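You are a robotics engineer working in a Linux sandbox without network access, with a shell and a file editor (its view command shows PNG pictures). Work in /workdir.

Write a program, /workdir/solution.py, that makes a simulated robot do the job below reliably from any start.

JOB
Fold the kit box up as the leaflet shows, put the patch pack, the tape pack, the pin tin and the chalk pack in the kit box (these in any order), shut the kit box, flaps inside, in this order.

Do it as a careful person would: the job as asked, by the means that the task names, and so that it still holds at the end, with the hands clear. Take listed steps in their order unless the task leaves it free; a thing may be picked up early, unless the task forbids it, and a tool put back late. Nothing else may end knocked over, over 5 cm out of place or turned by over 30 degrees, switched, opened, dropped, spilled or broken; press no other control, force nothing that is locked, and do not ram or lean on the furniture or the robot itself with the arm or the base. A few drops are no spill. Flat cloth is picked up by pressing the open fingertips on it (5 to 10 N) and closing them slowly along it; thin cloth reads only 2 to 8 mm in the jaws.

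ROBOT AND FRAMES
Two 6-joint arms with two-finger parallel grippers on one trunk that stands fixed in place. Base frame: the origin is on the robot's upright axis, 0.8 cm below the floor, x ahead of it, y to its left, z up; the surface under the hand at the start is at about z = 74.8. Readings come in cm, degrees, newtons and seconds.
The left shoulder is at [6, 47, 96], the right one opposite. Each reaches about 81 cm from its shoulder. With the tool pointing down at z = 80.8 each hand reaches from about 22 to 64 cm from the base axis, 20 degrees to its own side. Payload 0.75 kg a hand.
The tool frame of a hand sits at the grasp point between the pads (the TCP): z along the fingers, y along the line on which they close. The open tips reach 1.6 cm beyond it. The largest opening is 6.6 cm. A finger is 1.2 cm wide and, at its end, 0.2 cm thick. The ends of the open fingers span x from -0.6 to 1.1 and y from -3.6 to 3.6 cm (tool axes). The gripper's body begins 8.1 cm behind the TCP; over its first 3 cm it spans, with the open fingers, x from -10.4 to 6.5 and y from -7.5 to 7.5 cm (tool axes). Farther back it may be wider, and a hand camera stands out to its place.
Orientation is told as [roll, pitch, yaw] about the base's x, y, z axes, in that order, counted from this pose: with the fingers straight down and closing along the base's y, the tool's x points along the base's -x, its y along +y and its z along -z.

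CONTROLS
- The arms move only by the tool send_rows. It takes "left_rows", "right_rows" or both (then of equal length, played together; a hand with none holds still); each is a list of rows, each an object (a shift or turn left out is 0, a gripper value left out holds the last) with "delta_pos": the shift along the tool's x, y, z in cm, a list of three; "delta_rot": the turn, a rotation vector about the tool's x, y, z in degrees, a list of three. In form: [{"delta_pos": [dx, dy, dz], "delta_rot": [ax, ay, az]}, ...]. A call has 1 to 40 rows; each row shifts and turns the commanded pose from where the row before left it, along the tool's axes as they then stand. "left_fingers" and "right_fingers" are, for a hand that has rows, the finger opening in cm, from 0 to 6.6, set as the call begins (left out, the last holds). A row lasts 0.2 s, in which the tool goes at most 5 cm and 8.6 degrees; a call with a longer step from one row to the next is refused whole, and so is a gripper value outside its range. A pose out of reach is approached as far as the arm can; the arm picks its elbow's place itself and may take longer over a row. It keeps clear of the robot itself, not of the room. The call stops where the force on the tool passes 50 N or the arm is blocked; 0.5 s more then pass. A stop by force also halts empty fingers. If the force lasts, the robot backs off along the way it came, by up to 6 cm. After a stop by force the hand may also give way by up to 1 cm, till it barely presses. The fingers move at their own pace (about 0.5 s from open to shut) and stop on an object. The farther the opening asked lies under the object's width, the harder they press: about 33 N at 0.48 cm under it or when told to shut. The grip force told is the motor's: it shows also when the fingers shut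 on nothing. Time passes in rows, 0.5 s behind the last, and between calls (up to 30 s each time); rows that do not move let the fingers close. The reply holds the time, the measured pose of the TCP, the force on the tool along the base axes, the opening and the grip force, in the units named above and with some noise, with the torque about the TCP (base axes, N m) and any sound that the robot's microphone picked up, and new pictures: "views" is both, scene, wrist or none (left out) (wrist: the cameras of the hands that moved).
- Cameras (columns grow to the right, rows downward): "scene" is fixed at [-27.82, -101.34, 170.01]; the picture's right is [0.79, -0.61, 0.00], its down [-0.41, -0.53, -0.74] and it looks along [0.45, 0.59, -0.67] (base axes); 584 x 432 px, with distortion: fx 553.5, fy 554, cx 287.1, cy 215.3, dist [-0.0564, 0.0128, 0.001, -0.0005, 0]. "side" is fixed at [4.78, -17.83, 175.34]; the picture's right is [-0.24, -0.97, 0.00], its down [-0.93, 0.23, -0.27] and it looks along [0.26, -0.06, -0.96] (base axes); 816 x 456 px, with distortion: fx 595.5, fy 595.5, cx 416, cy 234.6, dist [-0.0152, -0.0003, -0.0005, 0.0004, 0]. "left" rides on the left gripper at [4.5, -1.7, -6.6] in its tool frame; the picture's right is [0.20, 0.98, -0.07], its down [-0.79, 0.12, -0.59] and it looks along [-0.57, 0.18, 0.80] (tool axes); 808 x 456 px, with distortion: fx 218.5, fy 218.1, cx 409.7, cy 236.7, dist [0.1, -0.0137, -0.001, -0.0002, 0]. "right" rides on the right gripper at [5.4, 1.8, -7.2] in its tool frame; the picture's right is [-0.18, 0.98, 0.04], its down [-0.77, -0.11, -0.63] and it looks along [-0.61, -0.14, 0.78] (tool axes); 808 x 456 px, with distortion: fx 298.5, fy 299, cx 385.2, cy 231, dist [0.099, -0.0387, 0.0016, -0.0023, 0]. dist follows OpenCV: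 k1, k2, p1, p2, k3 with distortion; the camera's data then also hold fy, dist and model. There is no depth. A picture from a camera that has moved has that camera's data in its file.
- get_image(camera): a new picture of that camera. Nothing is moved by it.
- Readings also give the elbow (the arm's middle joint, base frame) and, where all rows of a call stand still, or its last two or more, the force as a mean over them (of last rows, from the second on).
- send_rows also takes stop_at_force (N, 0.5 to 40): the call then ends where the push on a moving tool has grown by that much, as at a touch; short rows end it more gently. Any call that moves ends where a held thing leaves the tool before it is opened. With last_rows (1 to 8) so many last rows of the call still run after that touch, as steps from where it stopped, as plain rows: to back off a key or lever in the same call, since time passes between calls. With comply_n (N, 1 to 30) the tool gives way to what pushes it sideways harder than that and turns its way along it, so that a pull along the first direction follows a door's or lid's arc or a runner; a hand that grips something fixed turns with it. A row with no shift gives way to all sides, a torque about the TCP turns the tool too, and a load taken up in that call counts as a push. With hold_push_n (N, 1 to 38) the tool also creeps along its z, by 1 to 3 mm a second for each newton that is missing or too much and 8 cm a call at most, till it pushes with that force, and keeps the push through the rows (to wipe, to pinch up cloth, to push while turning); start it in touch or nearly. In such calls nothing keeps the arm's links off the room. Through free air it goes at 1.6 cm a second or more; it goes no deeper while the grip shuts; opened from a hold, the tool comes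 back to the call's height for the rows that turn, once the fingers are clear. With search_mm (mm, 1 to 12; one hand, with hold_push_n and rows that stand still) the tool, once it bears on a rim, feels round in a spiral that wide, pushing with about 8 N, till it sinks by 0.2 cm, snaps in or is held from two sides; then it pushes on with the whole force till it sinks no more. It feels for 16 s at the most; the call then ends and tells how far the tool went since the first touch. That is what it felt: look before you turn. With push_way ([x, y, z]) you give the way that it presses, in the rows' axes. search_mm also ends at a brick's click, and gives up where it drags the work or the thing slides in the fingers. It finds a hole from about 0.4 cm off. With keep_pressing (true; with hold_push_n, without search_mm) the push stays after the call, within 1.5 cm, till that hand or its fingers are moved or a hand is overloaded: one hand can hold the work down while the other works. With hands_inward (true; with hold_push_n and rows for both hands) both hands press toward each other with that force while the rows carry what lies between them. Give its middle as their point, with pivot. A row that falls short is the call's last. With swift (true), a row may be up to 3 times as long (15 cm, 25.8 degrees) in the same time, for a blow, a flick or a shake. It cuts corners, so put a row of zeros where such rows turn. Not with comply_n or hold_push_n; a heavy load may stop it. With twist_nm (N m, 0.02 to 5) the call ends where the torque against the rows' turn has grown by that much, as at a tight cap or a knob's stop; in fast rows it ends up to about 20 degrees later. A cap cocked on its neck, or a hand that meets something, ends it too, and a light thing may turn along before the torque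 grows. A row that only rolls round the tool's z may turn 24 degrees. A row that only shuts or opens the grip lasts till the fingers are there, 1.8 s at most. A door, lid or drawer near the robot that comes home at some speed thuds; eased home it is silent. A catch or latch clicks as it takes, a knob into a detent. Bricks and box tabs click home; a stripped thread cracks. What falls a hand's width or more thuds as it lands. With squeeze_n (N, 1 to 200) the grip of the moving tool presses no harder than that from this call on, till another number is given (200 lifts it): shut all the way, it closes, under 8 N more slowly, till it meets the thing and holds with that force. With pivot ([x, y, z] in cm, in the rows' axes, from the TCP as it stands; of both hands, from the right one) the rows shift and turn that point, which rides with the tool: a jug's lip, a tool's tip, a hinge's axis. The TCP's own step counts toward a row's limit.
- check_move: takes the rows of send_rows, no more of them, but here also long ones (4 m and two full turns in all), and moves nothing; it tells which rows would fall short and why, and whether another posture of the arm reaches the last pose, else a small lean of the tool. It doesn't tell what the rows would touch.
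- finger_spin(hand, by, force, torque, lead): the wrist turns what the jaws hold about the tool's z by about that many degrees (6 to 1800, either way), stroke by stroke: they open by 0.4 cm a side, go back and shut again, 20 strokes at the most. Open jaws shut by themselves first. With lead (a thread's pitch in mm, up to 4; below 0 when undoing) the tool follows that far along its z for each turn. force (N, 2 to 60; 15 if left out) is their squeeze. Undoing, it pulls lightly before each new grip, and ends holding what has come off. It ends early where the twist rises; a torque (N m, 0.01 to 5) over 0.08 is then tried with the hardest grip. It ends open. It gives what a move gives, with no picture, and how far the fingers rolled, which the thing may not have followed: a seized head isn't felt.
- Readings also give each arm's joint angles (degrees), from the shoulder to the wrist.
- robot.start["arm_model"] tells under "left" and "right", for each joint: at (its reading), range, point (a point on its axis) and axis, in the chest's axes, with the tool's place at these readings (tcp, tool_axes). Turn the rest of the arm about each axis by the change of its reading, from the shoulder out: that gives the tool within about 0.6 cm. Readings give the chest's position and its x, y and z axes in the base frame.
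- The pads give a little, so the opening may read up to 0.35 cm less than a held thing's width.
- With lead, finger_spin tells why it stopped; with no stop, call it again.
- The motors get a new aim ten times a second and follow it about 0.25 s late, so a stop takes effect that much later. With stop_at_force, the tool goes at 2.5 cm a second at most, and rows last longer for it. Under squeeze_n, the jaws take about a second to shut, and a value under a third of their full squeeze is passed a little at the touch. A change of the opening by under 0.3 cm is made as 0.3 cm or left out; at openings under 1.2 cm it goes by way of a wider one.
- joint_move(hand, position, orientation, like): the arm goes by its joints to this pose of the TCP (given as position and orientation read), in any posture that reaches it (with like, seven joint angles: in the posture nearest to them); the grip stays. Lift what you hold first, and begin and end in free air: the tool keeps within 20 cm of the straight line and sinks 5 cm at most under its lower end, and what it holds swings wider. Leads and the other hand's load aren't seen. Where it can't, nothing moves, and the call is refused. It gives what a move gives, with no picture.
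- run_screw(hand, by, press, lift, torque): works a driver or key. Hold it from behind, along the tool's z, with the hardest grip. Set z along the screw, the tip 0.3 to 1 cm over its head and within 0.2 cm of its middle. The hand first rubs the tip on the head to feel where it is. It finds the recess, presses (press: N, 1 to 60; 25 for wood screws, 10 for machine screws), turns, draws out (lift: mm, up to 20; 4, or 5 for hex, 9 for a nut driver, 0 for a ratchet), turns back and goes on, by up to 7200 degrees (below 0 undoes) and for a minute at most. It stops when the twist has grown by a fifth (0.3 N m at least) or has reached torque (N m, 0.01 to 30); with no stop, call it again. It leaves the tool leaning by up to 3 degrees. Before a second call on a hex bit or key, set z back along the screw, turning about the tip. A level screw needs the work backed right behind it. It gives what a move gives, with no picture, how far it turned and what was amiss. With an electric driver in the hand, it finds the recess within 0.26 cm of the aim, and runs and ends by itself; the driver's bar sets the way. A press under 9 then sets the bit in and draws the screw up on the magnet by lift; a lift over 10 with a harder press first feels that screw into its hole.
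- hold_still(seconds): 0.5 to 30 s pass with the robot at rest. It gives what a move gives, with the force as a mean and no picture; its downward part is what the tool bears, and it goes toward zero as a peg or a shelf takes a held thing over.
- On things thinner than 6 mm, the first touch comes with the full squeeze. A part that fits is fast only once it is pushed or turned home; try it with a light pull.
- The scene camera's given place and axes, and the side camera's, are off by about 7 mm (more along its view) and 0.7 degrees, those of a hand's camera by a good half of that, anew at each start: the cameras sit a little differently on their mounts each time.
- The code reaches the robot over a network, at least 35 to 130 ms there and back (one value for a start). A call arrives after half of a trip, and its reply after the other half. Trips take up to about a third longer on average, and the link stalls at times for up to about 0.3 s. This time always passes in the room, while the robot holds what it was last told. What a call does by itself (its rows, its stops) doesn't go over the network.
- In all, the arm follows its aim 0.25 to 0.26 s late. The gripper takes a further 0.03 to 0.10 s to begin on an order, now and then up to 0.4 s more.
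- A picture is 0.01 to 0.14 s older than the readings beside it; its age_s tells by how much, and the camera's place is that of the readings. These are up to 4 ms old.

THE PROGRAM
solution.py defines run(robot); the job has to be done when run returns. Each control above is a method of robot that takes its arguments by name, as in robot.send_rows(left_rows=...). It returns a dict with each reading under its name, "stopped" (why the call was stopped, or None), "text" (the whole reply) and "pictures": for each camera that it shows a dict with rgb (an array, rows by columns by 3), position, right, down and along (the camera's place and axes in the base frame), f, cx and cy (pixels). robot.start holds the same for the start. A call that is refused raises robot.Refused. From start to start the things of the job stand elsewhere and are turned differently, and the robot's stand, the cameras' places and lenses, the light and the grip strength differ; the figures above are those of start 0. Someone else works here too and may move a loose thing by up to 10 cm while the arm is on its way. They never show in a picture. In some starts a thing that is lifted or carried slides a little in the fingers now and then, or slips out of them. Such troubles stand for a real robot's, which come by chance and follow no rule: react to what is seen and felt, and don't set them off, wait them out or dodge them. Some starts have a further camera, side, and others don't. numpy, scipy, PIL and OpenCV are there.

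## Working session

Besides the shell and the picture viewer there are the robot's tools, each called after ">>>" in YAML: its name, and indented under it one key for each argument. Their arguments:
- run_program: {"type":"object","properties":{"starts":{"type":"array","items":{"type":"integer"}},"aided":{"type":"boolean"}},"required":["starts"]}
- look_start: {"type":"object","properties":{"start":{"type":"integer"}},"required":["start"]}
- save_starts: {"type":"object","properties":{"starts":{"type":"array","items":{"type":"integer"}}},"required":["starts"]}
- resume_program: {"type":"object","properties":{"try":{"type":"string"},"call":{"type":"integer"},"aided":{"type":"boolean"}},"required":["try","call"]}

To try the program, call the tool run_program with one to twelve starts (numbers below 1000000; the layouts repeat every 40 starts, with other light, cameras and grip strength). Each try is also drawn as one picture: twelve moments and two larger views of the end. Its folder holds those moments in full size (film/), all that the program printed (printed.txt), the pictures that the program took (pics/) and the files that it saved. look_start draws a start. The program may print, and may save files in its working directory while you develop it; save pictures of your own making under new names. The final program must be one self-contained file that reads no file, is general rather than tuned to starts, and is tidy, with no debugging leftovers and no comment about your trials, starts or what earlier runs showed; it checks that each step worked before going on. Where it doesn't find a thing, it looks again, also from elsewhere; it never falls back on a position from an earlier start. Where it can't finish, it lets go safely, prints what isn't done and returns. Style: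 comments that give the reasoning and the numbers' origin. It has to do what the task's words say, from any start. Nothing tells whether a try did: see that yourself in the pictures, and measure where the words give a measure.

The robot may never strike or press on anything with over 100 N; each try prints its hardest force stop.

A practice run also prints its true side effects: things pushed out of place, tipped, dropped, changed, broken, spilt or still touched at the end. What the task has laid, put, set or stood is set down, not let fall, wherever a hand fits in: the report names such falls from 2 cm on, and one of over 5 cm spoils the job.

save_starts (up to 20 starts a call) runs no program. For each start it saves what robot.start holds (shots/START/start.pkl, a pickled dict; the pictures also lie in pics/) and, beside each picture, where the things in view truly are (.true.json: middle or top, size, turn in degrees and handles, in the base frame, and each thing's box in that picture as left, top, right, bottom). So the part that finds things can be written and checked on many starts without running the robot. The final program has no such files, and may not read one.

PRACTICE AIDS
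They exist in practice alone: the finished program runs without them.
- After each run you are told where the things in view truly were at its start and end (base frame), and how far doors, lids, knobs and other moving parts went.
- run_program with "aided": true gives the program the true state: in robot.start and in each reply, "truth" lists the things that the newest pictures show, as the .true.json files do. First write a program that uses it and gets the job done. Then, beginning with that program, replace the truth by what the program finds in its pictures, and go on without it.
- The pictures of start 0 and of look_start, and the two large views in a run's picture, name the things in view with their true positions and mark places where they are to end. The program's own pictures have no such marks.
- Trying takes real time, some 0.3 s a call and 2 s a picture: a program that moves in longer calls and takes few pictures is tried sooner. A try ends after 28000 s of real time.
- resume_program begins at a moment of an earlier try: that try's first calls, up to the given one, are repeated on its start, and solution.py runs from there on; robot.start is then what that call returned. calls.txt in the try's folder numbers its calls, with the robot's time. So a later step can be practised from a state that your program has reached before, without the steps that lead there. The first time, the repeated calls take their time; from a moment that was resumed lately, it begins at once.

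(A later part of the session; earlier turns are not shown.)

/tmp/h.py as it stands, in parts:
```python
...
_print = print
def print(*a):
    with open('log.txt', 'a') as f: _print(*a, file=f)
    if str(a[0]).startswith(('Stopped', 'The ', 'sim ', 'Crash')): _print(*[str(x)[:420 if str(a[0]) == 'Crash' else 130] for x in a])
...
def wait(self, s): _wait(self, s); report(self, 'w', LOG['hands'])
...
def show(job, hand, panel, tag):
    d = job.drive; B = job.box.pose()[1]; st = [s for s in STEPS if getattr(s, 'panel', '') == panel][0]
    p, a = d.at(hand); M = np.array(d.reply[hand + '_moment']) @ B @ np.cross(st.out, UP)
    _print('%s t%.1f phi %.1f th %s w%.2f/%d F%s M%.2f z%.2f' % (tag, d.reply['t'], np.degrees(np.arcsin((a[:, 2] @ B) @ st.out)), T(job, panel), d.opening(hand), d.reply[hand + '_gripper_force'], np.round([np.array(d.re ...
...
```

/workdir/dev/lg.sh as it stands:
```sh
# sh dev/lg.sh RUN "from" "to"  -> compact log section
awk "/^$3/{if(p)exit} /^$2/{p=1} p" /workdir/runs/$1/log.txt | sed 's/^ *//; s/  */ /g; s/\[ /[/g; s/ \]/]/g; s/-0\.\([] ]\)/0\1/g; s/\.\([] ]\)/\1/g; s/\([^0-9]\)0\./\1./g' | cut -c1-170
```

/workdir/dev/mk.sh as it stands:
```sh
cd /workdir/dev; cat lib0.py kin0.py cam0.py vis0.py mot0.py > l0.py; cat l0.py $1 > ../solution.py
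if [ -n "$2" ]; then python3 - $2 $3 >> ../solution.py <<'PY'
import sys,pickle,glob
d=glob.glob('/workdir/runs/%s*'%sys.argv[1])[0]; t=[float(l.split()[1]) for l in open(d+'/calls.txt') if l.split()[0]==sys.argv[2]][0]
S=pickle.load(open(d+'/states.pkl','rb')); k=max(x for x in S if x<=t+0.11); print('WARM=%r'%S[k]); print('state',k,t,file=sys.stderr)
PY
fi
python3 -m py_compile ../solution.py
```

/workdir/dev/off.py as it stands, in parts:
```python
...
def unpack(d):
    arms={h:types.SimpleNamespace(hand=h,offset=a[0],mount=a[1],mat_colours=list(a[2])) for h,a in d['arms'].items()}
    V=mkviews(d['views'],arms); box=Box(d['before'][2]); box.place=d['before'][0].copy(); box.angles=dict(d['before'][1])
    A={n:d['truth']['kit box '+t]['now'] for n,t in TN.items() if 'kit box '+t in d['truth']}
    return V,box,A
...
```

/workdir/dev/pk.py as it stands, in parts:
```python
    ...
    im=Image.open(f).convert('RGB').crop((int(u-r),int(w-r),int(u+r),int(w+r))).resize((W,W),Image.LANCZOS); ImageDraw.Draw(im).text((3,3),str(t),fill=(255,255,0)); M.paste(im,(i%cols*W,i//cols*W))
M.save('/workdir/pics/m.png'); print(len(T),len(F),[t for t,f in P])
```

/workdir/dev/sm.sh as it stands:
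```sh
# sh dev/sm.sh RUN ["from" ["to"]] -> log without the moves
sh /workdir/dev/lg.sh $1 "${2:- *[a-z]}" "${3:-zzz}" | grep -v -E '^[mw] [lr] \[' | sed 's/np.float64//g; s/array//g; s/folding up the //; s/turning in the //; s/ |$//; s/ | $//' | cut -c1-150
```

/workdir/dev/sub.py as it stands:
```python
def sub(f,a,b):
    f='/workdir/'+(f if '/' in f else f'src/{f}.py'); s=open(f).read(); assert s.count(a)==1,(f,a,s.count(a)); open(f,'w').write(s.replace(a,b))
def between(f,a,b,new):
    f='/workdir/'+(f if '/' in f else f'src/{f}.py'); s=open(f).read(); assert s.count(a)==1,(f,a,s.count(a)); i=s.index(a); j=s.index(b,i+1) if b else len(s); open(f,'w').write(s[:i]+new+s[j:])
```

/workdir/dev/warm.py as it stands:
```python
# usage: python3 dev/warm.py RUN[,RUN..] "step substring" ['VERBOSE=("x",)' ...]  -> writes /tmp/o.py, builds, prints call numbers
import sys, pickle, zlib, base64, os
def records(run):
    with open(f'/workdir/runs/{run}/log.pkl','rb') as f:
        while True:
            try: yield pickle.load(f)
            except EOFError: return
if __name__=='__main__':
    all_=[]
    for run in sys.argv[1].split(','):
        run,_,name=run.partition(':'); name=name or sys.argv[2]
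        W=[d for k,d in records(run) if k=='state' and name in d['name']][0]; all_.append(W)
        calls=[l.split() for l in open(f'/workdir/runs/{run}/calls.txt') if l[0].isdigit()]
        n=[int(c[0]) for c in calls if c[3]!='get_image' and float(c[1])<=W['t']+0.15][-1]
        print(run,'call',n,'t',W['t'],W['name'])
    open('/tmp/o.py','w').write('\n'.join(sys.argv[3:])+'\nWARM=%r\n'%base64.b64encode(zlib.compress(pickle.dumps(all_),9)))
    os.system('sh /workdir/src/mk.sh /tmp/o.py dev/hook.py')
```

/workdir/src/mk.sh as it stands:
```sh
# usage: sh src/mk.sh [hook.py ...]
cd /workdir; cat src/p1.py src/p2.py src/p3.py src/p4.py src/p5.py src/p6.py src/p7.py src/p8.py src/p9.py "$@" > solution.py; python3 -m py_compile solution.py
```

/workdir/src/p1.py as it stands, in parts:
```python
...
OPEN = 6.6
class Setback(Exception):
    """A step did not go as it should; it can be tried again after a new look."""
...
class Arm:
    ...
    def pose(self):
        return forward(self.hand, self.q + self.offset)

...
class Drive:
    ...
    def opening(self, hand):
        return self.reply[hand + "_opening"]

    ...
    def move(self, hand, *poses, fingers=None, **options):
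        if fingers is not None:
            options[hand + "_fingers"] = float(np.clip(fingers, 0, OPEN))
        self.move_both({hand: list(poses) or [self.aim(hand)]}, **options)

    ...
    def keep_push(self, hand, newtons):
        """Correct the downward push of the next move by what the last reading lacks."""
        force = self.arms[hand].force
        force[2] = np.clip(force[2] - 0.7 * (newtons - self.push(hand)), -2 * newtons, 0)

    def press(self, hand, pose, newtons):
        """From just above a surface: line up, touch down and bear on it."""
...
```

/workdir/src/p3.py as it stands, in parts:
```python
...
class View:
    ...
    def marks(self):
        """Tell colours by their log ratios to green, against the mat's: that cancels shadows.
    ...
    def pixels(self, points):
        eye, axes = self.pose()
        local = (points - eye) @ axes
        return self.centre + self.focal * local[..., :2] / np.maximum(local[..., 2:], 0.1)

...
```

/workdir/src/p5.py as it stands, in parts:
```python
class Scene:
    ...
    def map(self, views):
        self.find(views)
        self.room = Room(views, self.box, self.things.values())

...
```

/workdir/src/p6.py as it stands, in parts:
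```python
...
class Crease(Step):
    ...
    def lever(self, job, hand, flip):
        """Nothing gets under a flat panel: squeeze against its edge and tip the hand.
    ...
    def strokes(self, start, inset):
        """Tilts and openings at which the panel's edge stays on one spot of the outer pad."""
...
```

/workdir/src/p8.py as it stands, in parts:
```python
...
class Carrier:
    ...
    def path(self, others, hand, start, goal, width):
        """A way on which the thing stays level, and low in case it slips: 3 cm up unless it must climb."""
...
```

>>> resume_program:
  try: "063_start125"
  call: 85
  aided: true

```text
start 125: the program ran to its end; ended at 268 s after 54 calls; force stops 0; side effects: none; picture: runs/068_start125/film.png
truly, at the start (base frame, cm): kit box middle [42.7, -12.5, 75.1], turned 160.0 degrees; patch pack middle [47.2, 18.7, 75.9], turned 76.0 degrees; kit box inside top [42.6, -12.6, 75.3], turned 160.0 degrees; tape pack middle [53.5, 31.0, 75.8], turned -157.0 degrees; pin tin middle [38.8, 21.2, 76.0], turned -86.0 degrees; chalk pack middle [37.7, 10.1, 75.8], turned 64.0 degrees; side wall middle [38.3, 38.9, 81.2], turned -66.0 degrees; kit box right side middle [32.0, -8.6, 75.1], turned to -0.0 degrees (shut 90.0, open 0.0); kit box right back ear middle [28.4, -18.7, 75.1], turned to 0.0 degrees (shut 90.0, open 0.0); side wall middle [35.8, 44.4, 81.2], turned -66.0 degrees; kit box right front ear middle [35.7, 1.5, 75.1], turned to -0.0 degrees (shut 90.0, open 0.0); slotted block middle [37.0, 41.7, 76.2], turned -66.0 degrees; kit box inner wall middle [48.4, 3.3, 75.1], turned to -0.0 degrees (shut 90.0, open 0.0); kit box back wall middle [39.0, -22.6, 75.1], turned to -0.0 degrees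 (shut 90.0, open 0.0); kit box wall top middle [47.4, 0.5, 75.1], turned to -0.0 degrees (shut 90.0, open 0.0); kit box right lid wing middle [25.8, -29.2, 75.1], turned to 0.0 degrees (shut 90.0, open 0.0)
truly, at the end (base frame, cm): kit box middle [42.1, -12.3, 75.1], turned 160.0 degrees; patch pack middle [47.2, 18.7, 75.9], turned 76.0 degrees; kit box inside top [42.1, -12.5, 75.3], turned 160.0 degrees; tape pack middle [53.5, 31.0, 75.8], turned -157.0 degrees; pin tin middle [38.8, 21.2, 76.0], turned -86.0 degrees; chalk pack middle [37.7, 10.1, 75.8], turned 64.0 degrees; kit box front wall middle [45.8, -2.1, 75.1], turned to -0.0 degrees (shut 90.0, open 0.0); kit box left side middle [52.8, -16.1, 75.1], turned to 0.0 degrees (shut 90.0, open 0.0); kit box wall top middle [46.8, 0.7, 75.1], turned to -0.0 degrees (shut 90.0, open 0.0); kit box right side middle [31.5, -8.5, 75.1], turned to 0.0 degrees (shut 90.0, open 0.0); kit box back wall middle [38.5, -22.5, 75.1], turned to 0.0 degrees (shut 90.0, open 0.0); kit box left front ear middle [56.4, -6.0, 75.1], turned to 0.3 degrees (shut 90.0, open 0.0); kit box inner wall middle [47.8, 3.5, 75.1], turned to -0.0 degrees (shut 90.0, open 0.0); kit box right front ear middle [35.1, 1.6, 75.1], turned to 0.0 degrees (shut 90.0, open 0.0); kit box left back ear middle [49.2, -26.2, 75.1], turned to 0.2 degrees (shut 90.0, open 0.0); kit box right back ear middle [27.9, -18.6, 75.1], turned to 0.0 degrees (shut 90.0, open 0.0)
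truly, parts that move: kit box right side turns from 90 (shut) to 0 (open) degrees: -0 at the start, -0 to -0 on the way, 0 at the end; kit box right back ear turns from 90 (shut) to 0 (open) degrees: 0 at the start, 0 to 0 on the way, 0 at the end; kit box right front ear turns from 90 (shut) to 0 (open) degrees: -0 at the start, -0 to -0 on the way, 0 at the end; kit box inner wall turns from 90 (shut) to 0 (open) degrees: -0 at the start, -0 to -0 on the way, -0 at the end; kit box back wall turns from 90 (shut) to 0 (open) degrees: -0 at the start, -0 to -0 on the way, 0 at the end; kit box wall top turns from 90 (shut) to 0 (open) degrees: -0 at the start, -0 to -0 on the way, -0 at the end; kit box right lid wing turns from 90 (shut) to 0 (open) degrees: 0 at the start, 0 to 0 on the way, 0 at the end; kit box front wall turns from 90 (shut) to 0 (open) degrees: -0 at the start, -0 to -0 on the way, -0 at the end
sq 19 t224.5 phi -1.9 th 0.5 w5.02/17 F[-2 27] M-0.53 z0.18
  m t225.4 phi 3.0 th 5.3 w4.99/16 F[ 2 35] M-1.15 z0.37
  m t226.2 phi 6.9 th 9.2 w4.99/17 F[ 1 33] M-1.06 z0.59
  m t227.6 phi 8.9 th -0.0 w2.63/0 F[-4 31] M-0.56 z0.46
off t230.6 phi 9.7 th 0.0 w4.68/0 F[ 1 -3] M0.10 z8.92
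sq 25 t255.7 phi -0.3 th -0.0 w0.00/15 F[13 24] M0.11 z0.31
  m t256.6 phi 4.9 th -0.0 w0.00/15 F[14 24] M0.08 z0.30
off t258.4 phi 4.0 th 0.0 w0.00/14 F[ 0 -4] M0.08 z9.04
end t267.3 phi 18.0 th 0.0 w6.60/0 F[ 3 -1] M-0.09 z16.75
sim 267 real 61
```

```bash
cd /workdir
cat > /tmp/l.py <<'EOF'
def LAB(job, self, hand, flip):
    drive, inset = job.drive, 6.2 - self.width
    S = lambda tag: show(job, hand, self.panel, tag)
    N = 40
    job.press(hand, self.pose(flip, inset, -1.4, OPEN), OPEN, N)
    try:
        drive.arms[hand].force -= job.box.pose()[1] @ self.out * 7
        drive.move(hand)
        drive.move(hand, fingers=0, squeeze_n=14, still=5); S('sq')
        for tilt, sq in ((1, 14), (4, 14), (7, 14), (10, 14), (13, 14), (16, 14), (19, 13), (22, 12), (25, 11), (28, 10), (32, 8), (36, 7), (40, 6), (44, 5), (48, 4)):
            drive.keep_push(hand, N)
            job.move(hand, self.pose(flip, inset, tilt, drive.opening(hand)), squeeze_n=sq); S('  m')
            if drive.opening(hand) < 4.6: break
    except Setback as e: _print(e)
EOF
cat dev/hook.py dev/lab1.py /tmp/l.py > /tmp/h.py; sh src/mk.sh /tmp/o.py /tmp/h.py
```

```text
(no output)
```

>>> resume_program:
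  try: "063_start125"
  call: 85
  aided: true

```text
start 125: the program ran to its end; ended at 243 s after 42 calls; force stops 0; side effects: none; picture: runs/069_start125/film.png
truly, at the start (base frame, cm): kit box middle [42.7, -12.5, 75.1], turned 160.0 degrees; patch pack middle [47.2, 18.7, 75.9], turned 76.0 degrees; kit box inside top [42.6, -12.6, 75.3], turned 160.0 degrees; tape pack middle [53.5, 31.0, 75.8], turned -157.0 degrees; pin tin middle [38.8, 21.2, 76.0], turned -86.0 degrees; chalk pack middle [37.7, 10.1, 75.8], turned 64.0 degrees; side wall middle [38.3, 38.9, 81.2], turned -66.0 degrees; kit box right side middle [32.0, -8.6, 75.1], turned to -0.0 degrees (shut 90.0, open 0.0); kit box right back ear middle [28.4, -18.7, 75.1], turned to 0.0 degrees (shut 90.0, open 0.0); side wall middle [35.8, 44.4, 81.2], turned -66.0 degrees; kit box right front ear middle [35.7, 1.5, 75.1], turned to -0.0 degrees (shut 90.0, open 0.0); slotted block middle [37.0, 41.7, 76.2], turned -66.0 degrees; kit box inner wall middle [48.4, 3.3, 75.1], turned to -0.0 degrees (shut 90.0, open 0.0); kit box back wall middle [39.0, -22.6, 75.1], turned to -0.0 degrees (shut 90.0, open 0.0); kit box wall top middle [47.4, 0.5, 75.1], turned to -0.0 degrees (shut 90.0, open 0.0); kit box right lid wing middle [25.8, -29.2, 75.1], turned to 0.0 degrees (shut 90.0, open 0.0)
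truly, at the end (base frame, cm): kit box middle [42.6, -12.4, 75.1], turned 160.0 degrees; patch pack middle [47.2, 18.7, 75.9], turned 76.0 degrees; kit box inside top [42.6, -12.6, 75.3], turned 160.0 degrees; tape pack middle [53.5, 31.0, 75.8], turned -157.0 degrees; pin tin middle [38.8, 21.2, 76.0], turned -86.0 degrees; chalk pack middle [37.7, 10.1, 75.8], turned 64.0 degrees; kit box left side middle [53.1, -16.2, 75.9], turned to 17.8 degrees (shut 90.0, open 0.0); kit box left back ear middle [49.5, -26.3, 75.9], turned to 0.0 degrees (shut 90.0, open 0.0); kit box left front ear middle [56.8, -6.1, 75.9], turned to -0.0 degrees (shut 90.0, open 0.0); kit box back wall middle [38.9, -22.6, 75.1], turned to 0.0 degrees (shut 90.0, open 0.0); kit box front wall middle [46.3, -2.2, 75.1], turned to 0.0 degrees (shut 90.0, open 0.0); kit box wall top middle [47.3, 0.6, 75.1], turned to 0.0 degrees (shut 90.0, open 0.0); leaflet middle [71.2, -7.9, 88.2], turned -85.0 degrees; kit box inner wall middle [48.3, 3.4, 75.1], turned to 0.0 degrees (shut 90.0, open 0.0); kit box right side middle [32.0, -8.6, 75.1], turned to 0.0 degrees (shut 90.0, open 0.0); kit box left lid wing middle [44.9, -36.1, 75.1], turned to 0.0 degrees (shut 90.0, open 0.0)
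truly, parts that move: kit box right side turns from 90 (shut) to 0 (open) degrees: -0 at the start, -0 to -0 on the way, 0 at the end; kit box right back ear turns from 90 (shut) to 0 (open) degrees: 0 at the start, 0 to 0 on the way, 0 at the end; kit box right front ear turns from 90 (shut) to 0 (open) degrees: -0 at the start, -0 to -0 on the way, -0 at the end; kit box inner wall turns from 90 (shut) to 0 (open) degrees: -0 at the start, -0 to -0 on the way, 0 at the end; kit box back wall turns from 90 (shut) to 0 (open) degrees: -0 at the start, -0 to -0 on the way, 0 at the end; kit box wall top turns from 90 (shut) to 0 (open) degrees: -0 at the start, -0 to -0 on the way, 0 at the end; kit box right lid wing turns from 90 (shut) to 0 (open) degrees: 0 at the start, 0 to 0 on the way, 0 at the end; kit box front wall turns from 90 (shut) to 0 (open) degrees: -0 at the start, -0 to -0 on the way, 0 at the end
sq t226.9 phi -1.9 th 0.0 w6.19/13 F[ 6 34] M-0.91 z0.16
  m t228.0 phi 0.0 th 2.2 w6.16/13 F[ 8 45] M-1.30 z0.25
  m t228.8 phi 3.0 th 5.9 w6.16/13 F[11 41] M-1.39 z0.41
  m t229.8 phi 6.0 th 9.4 w6.14/13 F[10 40] M-1.34 z0.57
  m t230.6 phi 8.7 th 12.6 w6.11/12 F[ 9 41] M-1.42 z0.73
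  m t231.6 phi 11.7 th 16.2 w6.08/14 F[ 8 43] M-1.44 z0.89
  m t232.5 phi 14.8 th 19.6 w6.01/11 F[ 9 39] M-1.25 z1.07
  m t233.7 phi 18.2 th 22.9 w5.80/11 F[10 37] M-0.95 z1.23
  m t234.7 phi 20.9 th 25.8 w5.72/9 F[11 37] M-0.89 z1.36
  m t235.5 phi 24.0 th 28.7 w5.59/9 F[ 9 43] M-1.09 z1.45
  m t236.4 phi 27.1 th 32.1 w5.56/8 F[ 8 42] M-0.95 z1.60
  m t237.2 phi 31.2 th 36.3 w5.49/6 F[ 8 40] M-0.80 z1.77
  m t238.1 phi 35.3 th 40.7 w5.46/4 F[ 8 39] M-0.61 z1.92
  m t238.9 phi 39.0 th 44.6 w5.41/3 F[ 9 38] M-0.55 z2.08
the move was stopped in row 1 (right hand): the held thing left the tool; the commanded pose is now the measured one
end t243.3 phi 42.5 th 17.8 w5.28/0 F[ 0 -3] M0.00 z8.86
sim 243 real 51
```

```bash
cd /workdir
python3 - <<'EOF'
import sys; sys.path.insert(0,'dev')
from sub import *
between('p6','    def lever(self, job, hand, flip):','    def strokes(self, start, inset):','''    def lever(self, job, hand, flip):
        """Nothing gets under a flat panel: squeeze against its edge and tip the hand.

        The outer finger starts 4 mm beyond the edge and 1 mm over the table, so that all
        of the push is on the inner one. A new crease yields at about 7 N on the edge,
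        which takes some 18 N of grip with poor pads. The inner finger bears that only if
        the arm pushes hard and leans inwards. The squeeze is eased as the hand tips,
        since the push then shuts the jaws too.
        """
        drive, inset = job.drive, 6.2 - self.width
        job.press(hand, self.pose(flip, inset, -1.4, OPEN), OPEN, 33)
        drive.arms[hand].force -= job.box.pose()[1] @ self.out * 7
        drive.move(hand)
        drive.move(hand, fingers=0, squeeze_n=14, still=5)
        for tilt in range(0, 46, 3):
            squeeze = float(np.interp(tilt, (15, 40), (14, 7)))
            job.move(hand, self.pose(flip, inset, tilt, drive.opening(hand)), squeeze_n=squeeze)
            if drive.opening(hand) < self.width - 0.6:
                raise Setback("the panel's edge slipped off the finger")
            drive.keep_push(hand, 39)
        drive.wait(5)
        for opening in (drive.opening(hand) + 0.4, OPEN):   # opening drives the lower finger into the table
            drive.arms[hand].force *= 0.5
            job.move(hand, self.pose(flip, inset, 45, opening), fingers=opening, still=2)
        job.move(hand, *[self.pose(flip, inset, tilt, OPEN) for tilt in range(40, -1, -5)])

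''')
EOF
grep -n "def strokes" -B3 src/p6.py | head; sh dev/lg.sh 063_start140 "folding up the far" zzz | grep -B8 -A14 "force on the tool" | cut -c1-140; echo; sh dev/lg.sh 063_start144 "packing the chalk" zzz | cut -c1-170 | head -30
```

```text
107-            job.move(hand, self.pose(flip, inset, 45, opening), fingers=opening, still=2)
108-        job.move(hand, *[self.pose(flip, inset, tilt, OPEN) for tilt in range(40, -1, -5)])
109-
110:    def strokes(self, start, inset):

packing the chalk pack
find ('chalk pack',) {'within': 12} False ('ch', array([27.9, 29.4]), 18, 5.0, 4.0, 'd', array([., 0]))
find ('chalk pack',) {'within': 15} False ('ch', array([27.9, 29.4]), 18, 5.0, 4.0, 'd', array([., 0]))
find ('chalk pack',) {} False ('ch', array([27.9, 29.4]), 18, 5.0, 4.0, 'd', array([., 0]))
find ('chalk pack',) {} True ('ch', array([27.8, 29.4]), 18, 5.0, 3.8, 'd', array([0 , -.1]))
m l [-2.5 29 3.1] e[0 .1 .1] F[0 -1 2] w6.58/0 t-.2 
m l [-2.8 29.3 .4] e[-.2 .4 -.1] F[-2 2 2] w6.58/0 t.3 
m l [-2.6 29.1 .3] e[0 .2 -.1] F[-1 1 3] w5.04/5 t-.1 
m l [3.5 -4.1 7.7] e[-.2 .1 -.2] F[-4 7 0] w5.04/5 t.1 
w l [3.6 -4.1 7.7] e[-.1 .1 -.2] F[-3 6 0] w5.04/6 t-.0 
m l [-2.8 29.3 .3] e[-.2 .4 -.1] F[-2 3 2] w5.04/5 t.2 
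the box seems to have been moved
m l [-2.7 29.3 .3] e[-.2 .4 -.1] F[-2 0 2] w6.60/0 t.0 
m l [-2.6 29 8.9] e[-.1 .1 -.1] F[0 0 -3] w6.60/0 t-.1 
[2360] look .44 [38 2.7 15.1] d[0 .3 -.4] |
[2387] look .52 [38.1 2.4 15.6] d[.1 0 0] |
[2387] look6 .52 [38.1 2.4 15.6] d[.1 0 0] |
[2387] look13 .52 [38.1 2.4 15.6] d[.1 0 0] |
find ('chalk pack',) {'within': 12} False ('ch', array([27.8, 29.4]), 18, 5.0, 3.8, 'd', array([., 0]))
find ('chalk pack',) {'within': 15} False ('ch', array([27.8, 29.4]), 18, 5.0, 3.8, 'd', array([., 0]))
find ('chalk pack',) {} False ('ch', array([27.8, 29.4]), 18, 5.0, 3.8, 'd', array([., 0]))
find ('chalk pack',) {} False ('ch', array([27.8, 29.4]), 18, 5.0, 3.8, 'd', array([., 0]))
the chalk pack is nowhere to be seen
[2519] look .54 [38 2.4 15.3] d[-.1 0 -.2] |
find ('chalk pack',) {'within': 12} False ('ch', array([27.8, 29.4]), 18, 5.0, 3.8, 'd', array([., 0]))
find ('chalk pack',) {'within': 15} False ('ch', array([27.8, 29.4]), 18, 5.0, 3.8, 'd', array([., 0]))
find ('chalk pack',) {} False ('ch', array([27.8, 29.4]), 18, 5.0, 3.8, 'd', array([., 0]))
find ('chalk pack',) {} False ('ch', array([27.8, 29.4]), 18, 5.0, 3.8, 'd', array([., 0]))
the chalk pack is nowhere to be seen
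[2644] look .55 [38 2.3 15.4] d[0 0 0] |
```

```bash
cd /workdir && cat src/p8.py
```

```text
# ---------------------------------------------------------------- carrying the things

SQUEEZE = 9   # holds the heaviest pack many times over and leaves no mark on it

Transfer = namedtuple("Transfer", "hand pick width path target strain")


def grasps(name, thing):
    """Grips (hand, its pose in the thing's axes, those axes, width, dislike).

    Tilting the hand along the pads adds up to 15 cm of reach. If that is not enough
    it leans a further 12 degrees away from its shoulder, which the pads can take up.
    """
    length, width = SIZES[name]
    for hand, spin, roll in product(HANDS, (0, 30, 60) if name == "pin tin" else (0,), (0, 180, 90, 270)):
        along, across = (width, length) if roll % 180 else (length, width)
        bearing = bearing_from(hand, thing.middle) - thing.heading - spin
        for tilt, lean in product((0, 15, -15, 30, -30, 42, -42), (0, 12)) if across < 6 else ():
            level = turn(UP, roll) @ turn(EY, tilt) @ POINTING_DOWN
            nearer_end = -level[:, 2] * (1, 1, 0) * 0.2 * along * (abs(tilt) > 40 and name != "pin tin")
            grip = (UP * (1.1 + 0.03 * lean) + level[:, 2] * 0.7 + nearer_end,
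                    turn([sin(bearing), -cos(bearing), 0], lean) @ level)
            yield hand, grip, turn(UP, thing.heading + spin), across, 4 * (1 - cos(tilt)) + lean


def before_pick(pick):
    """From here the thing shows between the open fingers."""
    return shifted(pick, UP * 2 - pick[1][:, 2] * 7)


class Carrier:
    """Plans and makes the move of one thing to the best of some targets (x, y, heading)."""

    def __init__(self, job, name, targets, level, dislike):
        self.job, self.scene, self.name = job, job.scene, name
        self.targets, self.level, self.dislike = targets, level, dislike

    def hand_strain(self, others, hand, poses, opening):
        spheres = hand_spheres(opening)
        centres = carried_by(poses, spheres)
        loose, fixed = ((gaps - spheres[:, 3]).min(axis=-1)
                        for gaps in (others.query(centres)[0], self.scene.room.gap(centres)))
        return strain(inverse(hand, poses)[1] + 0.5) + strain(2 * loose + 2.4) + strain(fixed + 1.5)

    def path(self, others, hand, start, goal, width):
        """A way on which the thing stays level, and low in case it slips: 3 cm up unless it must climb."""
        held = (self.scene.things[self.name].cloud() - start[0]) @ start[1]
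        spheres = np.vstack([hand_spheres(width), np.column_stack([held, np.full(len(held), 1.3)])])
        heights = np.array([3.2, 7.2, 11, 16, 22])
        swing = Rotation.from_matrix(goal[1] @ start[1].T).as_rotvec()[2]
        for way_round in (swing, swing - np.copysign(2 * np.pi, swing)):
            share = np.linspace(0, 1, 3 + int(max(norm(goal[0] - start[0]) / 1.5, abs(way_round) * 8)))
            points = start[0] + np.outer(share, goal[0] - start[0])
            axes = about(2, way_round * share) @ start[1]
            centres = carried_by((points, axes), spheres) + UP * heights[:, None, None, None]
            gaps = np.minimum(others.query(centres)[0], self.scene.room.gap(centres)) - spheres[:, 3]
            lowest = np.minimum(gaps.min(axis=-1), 0).argmax(axis=0)
            points += np.outer(ndimage.maximum_filter1d(heights[lowest], 5), UP)
            q, room = inverse(hand, (points, axes))
            if room.min() > -0.3 and np.abs(np.diff(q, axis=0)).max() < 0.6:
                return list(zip(points, axes)) + [goal]
        return None

    def plan(self):
        others, picks, pairs = self.scene.card_and_things(without=self.name), [], []
        thing = self.scene.things[self.name]
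        for hand, grip, lying, width, dislike in grasps(self.name, thing):
            pick = thing.middle + lying @ grip[0], lying @ grip[1]
            detour = min(norm(inverse(hand, pick)[0] - self.job.drive.arms[hand].q), 0.6)
            cost = max(self.hand_strain(others, hand, pose, min(width + 2, OPEN)) for pose in (pick, before_pick(pick)))
            picks.append((cost + dislike + 4 * detour, hand, pick, grip, width))
        origins, turns = place_pose(self.targets, self.level)
        for cost, hand, pick, grip, width in sorted(picks, key=lambda p: p[0])[:16]:
            goals = origins + turns @ grip[0], turns @ grip[1]
            costs = cost + self.dislike + self.hand_strain(others, hand, goals, width + 0.6)
            pairs += [Transfer(hand, pick, width, (goals[0][i], goals[1][i]), self.targets[i], costs[i])
                      for i in np.argsort(costs)[:2]]
        for pair in sorted(pairs, key=lambda p: p.strain):
            path = self.path(others, pair.hand, pair.pick, pair.path, pair.width)
            if path:
                return pair._replace(path=path)
        raise Setback(f"no way was found to carry the {self.name}")

    def close_in(self):
        """Look from right before the thing till it lies where it was last seen."""
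        for _ in range(4):
            plan, before = self.plan(), self.scene.things[self.name]
            self.job.pilot.make_room(plan.hand)
            view = self.job.pilot.view_from(plan.hand, before_pick(plan.pick))
            if not self.scene.find([view], self.name, within=12):
                self.job.look_for(self.name)
            if norm(self.scene.things[self.name].middle - before.middle) < 1.5:
                break
        return self.plan()

    def run(self):
        drive, (hand, pick, width, path, target, _) = self.job.drive, self.close_in()
        self.job.pilot.make_room(hand)
        self.job.pilot.travel(hand, before_pick(pick), min(width + 2, OPEN))
        self.job.pilot.at_work.add(hand)
        drive.move(hand, shifted(pick, UP * 2.6))
        drive.settle(hand)
        drive.move(hand, pick, step=0.5)
        if drive.at(hand)[0][2] > pick[0][2] + 0.7:
            raise Setback(f"a finger came down on the {self.name}")
        drive.move(hand, fingers=0, squeeze_n=SQUEEZE, still=5)
        if abs(drive.opening(hand) - width) > 0.9:
            raise Setback(f"the {self.name} is not properly between the fingers")
        try:
            self.carry(hand, path, width)
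        except Setback:
            self.turn_back(hand, [pick, *path[:-1]], width)
            raise
        drive.move(hand, fingers=drive.opening(hand) + 0.8, still=3)
        self.scene.things[self.name] = Thing(np.append(target[:2], self.level), target[2], *SIZES[self.name])

    def carry(self, hand, path, width):
        drive = self.job.drive
        drive.move(hand, *path[:-1], step=2, views="wrist")
        self.job.check_place(View(drive, hand))
        drive.move(hand, shifted(path[-1], UP * 2.8))
        drive.settle(hand)
        drive.move(hand, path[-1], step=0.5)
        if drive.opening(hand) < width - 1.5:
            raise Setback(f"the {self.name} slipped out")
        if drive.at(hand)[0][2] > path[-1][0][2] + 1:
            raise Setback(f"the {self.name} came down on something")

    def turn_back(self, hand, path, width):
        """Return the thing to where it lay; if it has slipped out, note where to look for it."""
        drive = self.job.drive
        drive.wait(1)
        here = drive.at(hand)[0]
        if drive.opening(hand) < width - 1.5:
            fallen = np.append(here[:2], self.scene.box.table)
            self.scene.things[self.name] = self.scene.things[self.name]._replace(middle=fallen)
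        else:
            nearest = np.argmin([norm(point - here) for point, _ in path])
            drive.move(hand, *path[nearest::-1], step=1)


def reach_down(hand, points):
    return inverse(hand, (points, POINTING_DOWN))[1]


def set_aside(job, name, ground_now, ground_later):
    """Put a thing off the ground that is needed, where the left hand can take it from straight above.

    Ground that is needed later will do as a stage, at the price of another move.
    """
    scene, thing = job.scene, job.scene.things[name]
    spots = map_grid(2, scene.box.table).reshape(-1, 3)
    gaps = scene.room.inside(spots), scene.room.gap(spots + UP), scene.card_and_things(without=name).query(spots)[0]
    now, later = (strain(2 * (cKDTree(ground).query(spots)[0] - thing.radius - BERTH))
                  for ground in (ground_now, ground_later))
    dislike = (sum(strain(1.5 * (gap - thing.radius)) for gap in gaps) + now + np.minimum(later, 8)
               + strain(reach_down("left", spots) + 1) + norm(spots - thing.middle) / 10)
    best = np.unique([np.argsort(dislike + strain(reach_down(hand, spots) + 4))[:90] for hand in HANDS])
    targets = np.array([(*spots[i, :2], heading) for i in best for heading in range(0, 360, 30)])
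    Carrier(job, name, targets, scene.box.table, np.repeat(dislike[best], 12)).run()


class Pack(Step):
    """Set a thing down in its quarter of the box, or as near to that as there is room."""
    rounds = 2
    # The floor that is left when 1 cm is kept free for the wings and 2 cm for the tuck flap's swing.
    LOW, HIGH = np.array([-7.4, -6.6]), np.array([7.4, 5.4])

    def __init__(self, thing, slot):
        self.name, self.thing, self.slot = f"packing the {thing}", thing, np.array(slot)

    def roles(self, angles):
        return [[Part("left", None, [(np.append(self.slot[:2], 1), slanted(-8, roll))], 4) for roll in (90, 180, 270)]]

    def overhang(self, points):
        return np.maximum(self.LOW - points[..., :2], points[..., :2] - self.HIGH).max(axis=(-1, -2))

    def shortfall(self, scene):
        return 99 * (self.thing not in scene.packed)

    def run(self, job, _):
        if self.thing not in job.scene.things:
            job.look_for(self.thing)
        box, offsets = job.box, np.arange(-9, 9.1, 0.75)
        slots = self.slot + np.array(list(product(offsets, offsets, (0, 90, 180, 270))))
        outlines = carried_by(place_pose(slots, CARD), Thing(np.zeros(3), 0, *SIZES[self.thing]).cloud())
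        fits = self.overhang(outlines) < 0
        slots, outlines = slots[fits], outlines[fits]
        gaps = job.scene.card_and_things(without=self.thing).query(carried_by(box.pose(), outlines[:, 1::2]))[0]
        crosswise = np.abs(sin(slots[:, 2] - self.slot[2])) * np.subtract(*SIZES[self.thing])
        dislike = 3 * norm((slots - self.slot)[:, :2]) + 3 * crosswise + 60 * np.maximum(0, 0.9 - gaps.min(axis=1))
        targets = np.column_stack([carried_by(box.pose(), slots)[:, :2], slots[:, 2] + box.place[2]])
        Carrier(job, self.thing, targets, box.table + CARD, dislike).run()
        job.let_go()
        job.scene.find(job.look(["left"]), self.thing, within=4)
        thing = job.scene.things[self.thing]
        thing = thing._replace(middle=box.to_box(thing.middle), heading=thing.heading - box.place[2])
        if self.overhang(thing.cloud()) < 1:
            del job.scene.things[self.thing]
            job.scene.packed[self.thing] = thing
```

```bash
cd /workdir && sed -n '/^def seems_moved/,/^def refit/p;/^# ---.* things/,/^class Room/p' src/p4.py; grep -n "def find" -A28 src/p5.py; cat dev/t12.py; sh dev/sm.sh 063_start140 "folding up the far" | head -30
```

```text
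def seems_moved(view, box):
    """Whether a view shows the box clearly better at some other place than at the known one."""
    here, score = box.place, outline_score([view], box, 0.6)
    outline = view.pixels(carried_by(box.pose(), silhouette(view, box)[1]))
    if score > 0.22 * sample(view.clear, outline).sum():
        return False
    search_place([view], box, 12, 30)
    better = outline_score([view], box, 0.6) > 2 * score + 12 and norm((box.place - here) * (1, 1, 0.2)) > 1.5
    box.place = here
    return better


def refit(views, box, creases=()):
# ---------------------------------------------------------------- finding the things, mapping the table

# Usual length and width; each varies by some percent. All four are about 2 cm high.
SIZES = {"patch pack": (5.5, 5.5), "tape pack": (7.8, 3.9), "chalk pack": (5.2, 3.8), "pin tin": (4.7, 4.7)}
TIN_LABEL = 0.72   # diameter of the label over that of the tin
MAP_LOW, MAP_HIGH = np.array([0, -85]), np.array([90, 65])


class Thing(namedtuple("Thing", "middle heading length width")):
    """A pack or the tin as it lies: the middle of its underside, and the way of its length."""

    @property
    def radius(self):
        return np.hypot(self.length, self.width) / 2

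    def cloud(self):
        local = np.array(list(product(np.linspace(-0.5, 0.5, 8), np.linspace(-0.5, 0.5, 6), (0.2, 1.8))))
        return carried_by((self.middle, turn(UP, self.heading)), local * (self.length, self.width, 1))


def map_grid(cell, height):
    x, y = np.meshgrid(*(np.arange(low, high, cell) for low, high in zip(MAP_LOW, MAP_HIGH)), indexing="ij")
    return np.dstack([x, y, np.full_like(x, height, float)])


def votes(views, names, cell, heights):
    """For each mark and map cell, the share of the views that show it there at all heights.

    Steep views count most. Where no view reaches, the share is 0.
    """
    grids = [np.float32(map_grid(cell, height)) for height in heights]
    marked, seen = dict.fromkeys(names, 0.0), 0.03
    for view in views:
        pixels = [np.float32(view.pixels(grid)) for grid in grids]
        sight = np.float32(view.pose()[0]) - grids[0]
        weight = (sight[..., 2] / norm(sight)) ** 4 * np.all([sample(view.clear, p) for p in pixels], axis=0)
        seen = seen + weight
        for name in names:
            marked[name] += weight * np.all([sample(np.uint8(view.marks[name]), p) for p in pixels], axis=0)
    return {name: marked[name] / seen for name in names}


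def blobs(mask, cell):
    """Map points of each blob in a mask, and of each pair of them: a label parts a pack in two."""
    labels, _ = ndimage.label(ndimage.binary_opening(ndimage.binary_closing(mask)))
    parts = [np.float32(MAP_LOW + (np.argwhere(labels[window] == number) + [w.start for w in window]) * cell)
             for number, window in enumerate(ndimage.find_objects(labels), start=1)]
    parts = [part for part in parts if len(part) * cell ** 2 > 1.5]
    return parts + [np.vstack(pair) for pair in combinations(parts, 2) if norm(pair[0][0] - pair[1][0]) < 9]


def find_things(views, expected, level, within, cell=0.2):
    """For each name in `expected`, the blob of its colour that is most like it and nearest.

    A spot belongs to a pack's footprint where its colour shows both near the bottom and
    at the top, which takes the side faces out of slanting views.
    """
    shares = votes(views, list(product(list(SIZES)[:3], (0, 1))), cell, [level + 1.8, level + 0.6])
    shares.update(votes(views, [("pin tin", 0), ("pin tin", 1), "mat"], cell, [level + 2.1]))
    circle = about(2, np.linspace(0, 2 * np.pi, 24, endpoint=False))[:, :2, 0]
    found = {}
    for name in expected:
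        (length, width), tin, least = SIZES[name], name == "pin tin", 1.0
        for strict, points in [(s, blob) for s in (0, 1) for blob in blobs(shares[name, s] > 0.5, cell)]:
            middle, sides, heading = cv2.minAreaRect(points)
            filled = cv2.contourArea(cv2.convexHull(points)) / np.prod(sides)
            long, short = (np.sort(sides)[::-1] + cell / 2) / (TIN_LABEL if tin else 1)
            thing = Thing(np.append(middle, level), heading + 90 * (sides[0] < sides[1]), long, short)
            away = norm(thing.middle - expected[name])
            # Round a pack there is the mat, and round the label the tin, which is just as green.
            ring = (middle + circle * (2.1 if tin else thing.radius + 0.7) - MAP_LOW) / cell
            not_green = 1 - ndimage.map_coordinates(shares["mat"], ring.T, order=1).mean()
            cost = (1.2 * (abs(np.log(long / length)) + abs(np.log(short / width))) + 0.05 * (1 - strict)
                    + 2 * abs(filled - (0.82 if tin else 0.93)) + away / 70 + not_green * (0.8 if tin else 0.2))
            free = all(norm(thing.middle - t.middle) > 2.5 for n, t in found.items() if n != name)
            if cost < least and away < within and free:
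                found[name], least = thing, cost
    return found


def platform_gap(points):
    """Distance to the slab that carries the arms (x under 18, z 77 to 84, from check_move).

    The robot keeps its command clear of it, and that of a pressing hand lies 2 cm below the hand.
    """
    ahead, off_level = points[..., 0] - 18.7, np.abs(points[..., 2] - 81.5) - 4.5
    return np.where((ahead > 0) & (off_level > 0), np.hypot(ahead, off_level), np.maximum(ahead, off_level))


class Room:
10:    def find(self, views, name=None, within=np.inf):
11-        """Note where some views show one thing, or all; returns whether any was seen."""
12-        anywhere = carried_by(self.box.pose(), EY * 30)[0]
13-        expected = {n: self.things[n].middle if n in self.things else anywhere for n in SIZES}
14-        in_box = name is not None and np.abs(self.box.to_box(expected[name])).max() < 8
15-        found = find_things(views, expected, self.box.table + CARD * in_box, within)
16-        found = {n: thing for n, thing in found.items() if name in (n, None)}
17-        self.things.update(found)
18-        return bool(found)
19-
20-    def map(self, views):
21-        self.find(views)
22-        self.room = Room(views, self.box, self.things.values())
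23-
24-    def card_and_things(self, without=None):
25-        in_box = np.vstack([card_cloud(self.box.angles)] + [thing.cloud() for thing in self.packed.values()])
26-        on_table = [thing.cloud() for name, thing in self.things.items() if name != without]
27-        return cKDTree(np.vstack(on_table + [carried_by(self.box.pose(), in_box)]))
28-
29-    def gap(self, centres, radii):
30-        gaps = [platform_gap(centres), centres[:, 2] - self.box.table]
31-        if self.room:
32-            gaps += [self.room.gap(centres), self.card_and_things().query(centres)[0]]
33-        return (np.min(gaps, axis=0) - radii).min()
34-
35-
36-# ---------------------------------------------------------------- moving about
37-
38-def bearing_from(hand, point):
# later finds (before pick / in box) vs truth: python3 dev/t12.py 'glob'
exec(open('/workdir/dev/off.py').read())
for run in sorted(os.path.basename(p) for g in sys.argv[1].split(',') for p in glob.glob('/workdir/runs/'+g)):
    out=[]
    for k,d in records(run):
        if k!='find' or not d['args'][0] or len(d['views'])>4: continue
        V,box,A=unpack(d); S=Scene(); S.box=box; S.things={n:Thing(*t) for n,t in d['things'].items()}; n=d['args'][0][0]
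        r=S.find(V,*d['args'][0],**d['args'][1]); T=d['truth'][n]; t=S.things.get(n)
        out.append(n[:2]+'*'*(d['args'][1].get('within')==4)+('%.1f/%d'%(norm((t.middle-T['centre'])[:2]),abs(wrapped(t.heading-T['yaw'],90 if n[1]=='a' and n[0]=='p' else 180))*(n!='pin tin')) if r else 'NONE')+'?'*(T['t']<d['t']-8))
    if out: print(run[1:3],run[-3:],' '.join(out).replace('0.','.'))
far side
moving the box to [38.0, -20.0, -7.5]
[624] look .58 [37.9 -20.1 -6.9] d[-.1 -.1 .6]
the panel's edge slipped off the finger
[657] look .65 [37.8 -20.2 -7] d[-.1 -.1 -.1] fs=3(0)
the panel's edge slipped off the finger
[693] look .68 [37.9 -20.2 -6.9] d[.1 0 .1] fs=3(0)
the panel's edge slipped off the finger
[728] look .68 [37.8 -20.2 -7] d[-.1 0 -.1] fs=3(1)
the panel's edge slipped off the finger
[764] look .66 [38.3 -20.1 -6.9] d[.5 .1 .1] fs=2(0)
the panel's edge slipped off the finger
[800] look .66 [38.9 -20 -6.9] d[.6 .1 0] fs=4(1)
the panel's edge slipped off the finger
[836] look .67 [39.2 -19.7 -7.1] d[.3 .3 -.2] fs=3(1)
the panel's edge slipped off the finger
[872] look .69 [39.8 -19.5 -7] d[.6 .2 0] fs=3(1)
Stopped: far side did not succeed Not done: folding up the far side; folding up the inner; far back ear; turning in the near back ear; turni
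sim 879 real 602
```

```bash
cd /workdir && cat src/p3.py | sed -n '/^class View/,$p'
```

```text
class View:
    """A hand camera's picture, freed of its lens distortion."""

    def __init__(self, drive, hand):
        picture = drive.reply["pictures"][hand]
        self.arm, self.q = drive.arms[hand], drive.joints(hand)
        self.focal = np.array([picture["f"], picture.get("fy", picture["f"])])
        self.centre = np.array([picture["cx"], picture["cy"]])
        lens = np.array([[self.focal[0], 0, self.centre[0]], [0, self.focal[1], self.centre[1]], [0, 0, 1]])
        distortion = np.asarray(picture.get("dist", np.zeros(5)), float)
        rgb = np.asarray(picture["rgb"], np.uint8)
        self.rgb = cv2.undistort(rgb, lens, distortion)
        framed = cv2.undistort(np.full(rgb.shape[:2], 255, np.uint8), lens, distortion) == 255
        self.clear = ndimage.binary_erosion(framed & ~self.hidden(drive), iterations=2).astype(np.uint8)
        self.note_mat()

    def note_mat(self):
        """Of all large things the green mat has the least red; that gives this camera's cast."""
        coarse = cv2.GaussianBlur(self.rgb.astype(np.float32), (0, 0), 3)[self.clear > 0] + 10
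        red = coarse[:, 0] / coarse[:, 1]
        mat = coarse[red <= np.percentile(red, 6)]
        self.arm.mat_colours.append(np.append(np.median(mat[:, ::2] / mat[:, 1:2], axis=0), np.median(mat[:, 1])))

    @cached_property
    def marks(self):
        """Tell colours by their log ratios to green, against the mat's: that cancels shadows.

        In red, card then has 0.2 to 0.4 and the patch pack 0.6 to 0.9; in blue, the tape pack has
        0.3 to 0.6 and the chalk pack -0.4 to -1. Warmth is about 0.15 on the mat and 0.35 to 0.9 on
        the tin's white label. With such ranges each thing gets a strict mark (1) and a lax one (0).
        """
        mat_red, mat_blue, brightness = np.percentile(self.arm.mat_colours, 35, axis=0)
        red, green, blue = cv2.split(cv2.GaussianBlur(self.rgb.astype(np.float32), (0, 0), 0.9) + 10)
        redness, blueness = np.log(red / green / mat_red), np.log(blue / green / mat_blue)
        mat = (redness < 0.085) & (blueness < 0.2) & (self.clear > 0)
        if mat.mean() > 0.02:
            brightness = np.median(green[mat])
        warmth = np.float32((red - 0.92 * mat_red * green) / (0.6 * brightness))
        marks = {"warmth": warmth, "shade": np.log(green), "mat": mat}
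        for name, values, limits in (("patch pack", redness, (0.41, 0.52)), ("tape pack", blueness, (0.16, 0.24)),
                                     ("chalk pack", -blueness * (redness > 0.15), (0.27, 0.45)),
                                     ("pin tin", warmth, (0.25, 0.45))):
            marks.update({(name, strict): values > limit for strict, limit in enumerate(limits)})
        return marks

    def pose(self):
        point, axes = forward(self.arm.hand, self.q + self.arm.offset)
        return point + axes @ self.arm.mount[0], axes @ self.arm.mount[1]

    def pixels(self, points):
        eye, axes = self.pose()
        local = (points - eye) @ axes
        return self.centre + self.focal * local[..., :2] / np.maximum(local[..., 2:], 0.1)

    def rays(self, pixels):
        across = (pixels - self.centre) / self.focal
        return unit(np.concatenate([across, np.ones_like(across[..., :1])], axis=-1)) @ self.pose()[1].T

    def hidden(self, drive):
        """The pixels that this hand's own fingers or the other arm may cover."""
        hand, second = self.arm.hand, drive.arms[other(self.arm.hand)]
        centres, radii = arm_spheres(second.hand, second.q + second.offset, drive.opening(second.hand))
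        half = drive.opening(hand) / 2
        fingers = np.vstack([np.linspace((0.3, side * (half + 0.2), 0, 1.0), (x, side * (half + 1.7), -8, 2.3), 16)
                             for side, x in product((1, -1), (1.4, -1.5))])
        centres = np.vstack([centres, carried_by(drive.at(hand), fingers)]) - self.pose()[0]
        radii = np.append(radii + 1.5, fingers[:, 3])
        rows, columns = self.rgb.shape[:2]
        rays = self.rays(np.dstack(np.meshgrid(np.arange(2, columns, 4), np.arange(2, rows, 4))))
        covered = (rays @ centres.T > np.sqrt(np.maximum(norm(centres) ** 2 - radii ** 2, 0))).any(axis=-1)
        return cv2.resize(covered.astype(np.uint8), (columns, rows)) > 0
```

```bash
cd /workdir && cat dev/off.py | head -30; cat > dev/t16.py <<'EOF'
# show failing finds: python3 dev/t16.py RUN name index...
exec(open('/workdir/dev/off.py').read())
F=[d for k,d in records(sys.argv[1]) if k=='find' and d['args'][0] and sys.argv[2] in d['args'][0][0]]
rows=[]
for i in map(int,sys.argv[3:]):
    d=F[i]; V,box,A=unpack(d); n=d['args'][0][0]; c=np.array(d['truth'][n]['centre'])
    row=[]
    for v in V:
        p=v.pixels(c).astype(int)
        if not (0<=p[0]<808 and 0<=p[1]<456): continue
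        im=v.rgb.copy(); m=im.copy()
        m[v.marks[n,0]]=(255,0,255); m[v.marks[n,1]]=(255,0,0); m[v.clear==0]//=2
        cut=lambda a: cv2.copyMakeBorder(a,120,120,120,120,0)[p[1]:p[1]+240,p[0]:p[0]+240]
        row.append(np.vstack([cut(im),cut(m)]))
        print(i,v.arm.hand,np.percentile(v.arm.mat_colours,35,axis=0).round(2),len(v.arm.mat_colours))
    rows+=row[:3]
cv2.imwrite('/workdir/pics/m.png',np.hstack(rows)[...,::-1])
EOF
python3 dev/t16.py 063_start144 chalk 0 1 2
```

```text
# offline helpers: load src + pickled views
import pickle,types,sys,glob,time,os
for p in '123456789':
    if os.path.exists(f'/workdir/src/p{p}.py'): exec(compile(open(f'/workdir/src/p{p}.py').read(),f'/workdir/src/p{p}.py','exec'))
np.set_printoptions(precision=2,suppress=True,linewidth=170)
def mkviews(D,arms):
    V=[]
    for d in D:
        v=View.__new__(View); v.__dict__.update(d); v.arm=arms[d['arm']]
        if v.rgb.ndim<3: v.rgb=cv2.imdecode(v.rgb,1); v.clear=cv2.imdecode(v.clear,0)
        v.note_mat()
        V.append(v)
    return V
def survey(st):
    D,M,T=pickle.load(open(f'/workdir/runs/044_start{st}/views.pkl','rb'))
    arms={h:types.SimpleNamespace(hand=h,offset=np.zeros(6),mount=M[h],mat_colours=[]) for h in HANDS}
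    return mkviews(D,arms),arms,T
def tile(ims,cols,name='m'):
    ims=list(ims); ims+=[ims[0]*0]*(-len(ims)%cols)
    cv2.imwrite(f'/workdir/pics/{name}.png',np.vstack([np.hstack(ims[k:k+cols]) for k in range(0,len(ims),cols)])[...,::-1])
ST=(40,53,44,66,74,51)
_solve=Arm.solve
def solve(self,pose):
    q,room=inverse(self.hand,pose)
    if room<-0.5: print('  REACH',np.degrees(q).round(),pose[0],[f.name for f in __import__('traceback').extract_stack()[-7:-2]])
    return _solve(self,pose)
Arm.solve=solve
_plan=Carrier.plan
def plan(self):
    p=_plan(self)
0 left [  0.76   0.88 114.22] 51
1 left [  0.76   0.88 114.28] 52
1 right [  0.86   0.87 102.49] 113
2 left [  0.76   0.88 116.28] 59
2 left [  0.76   0.88 116.28] 59
2 right [  0.86   0.87 103.16] 122
```

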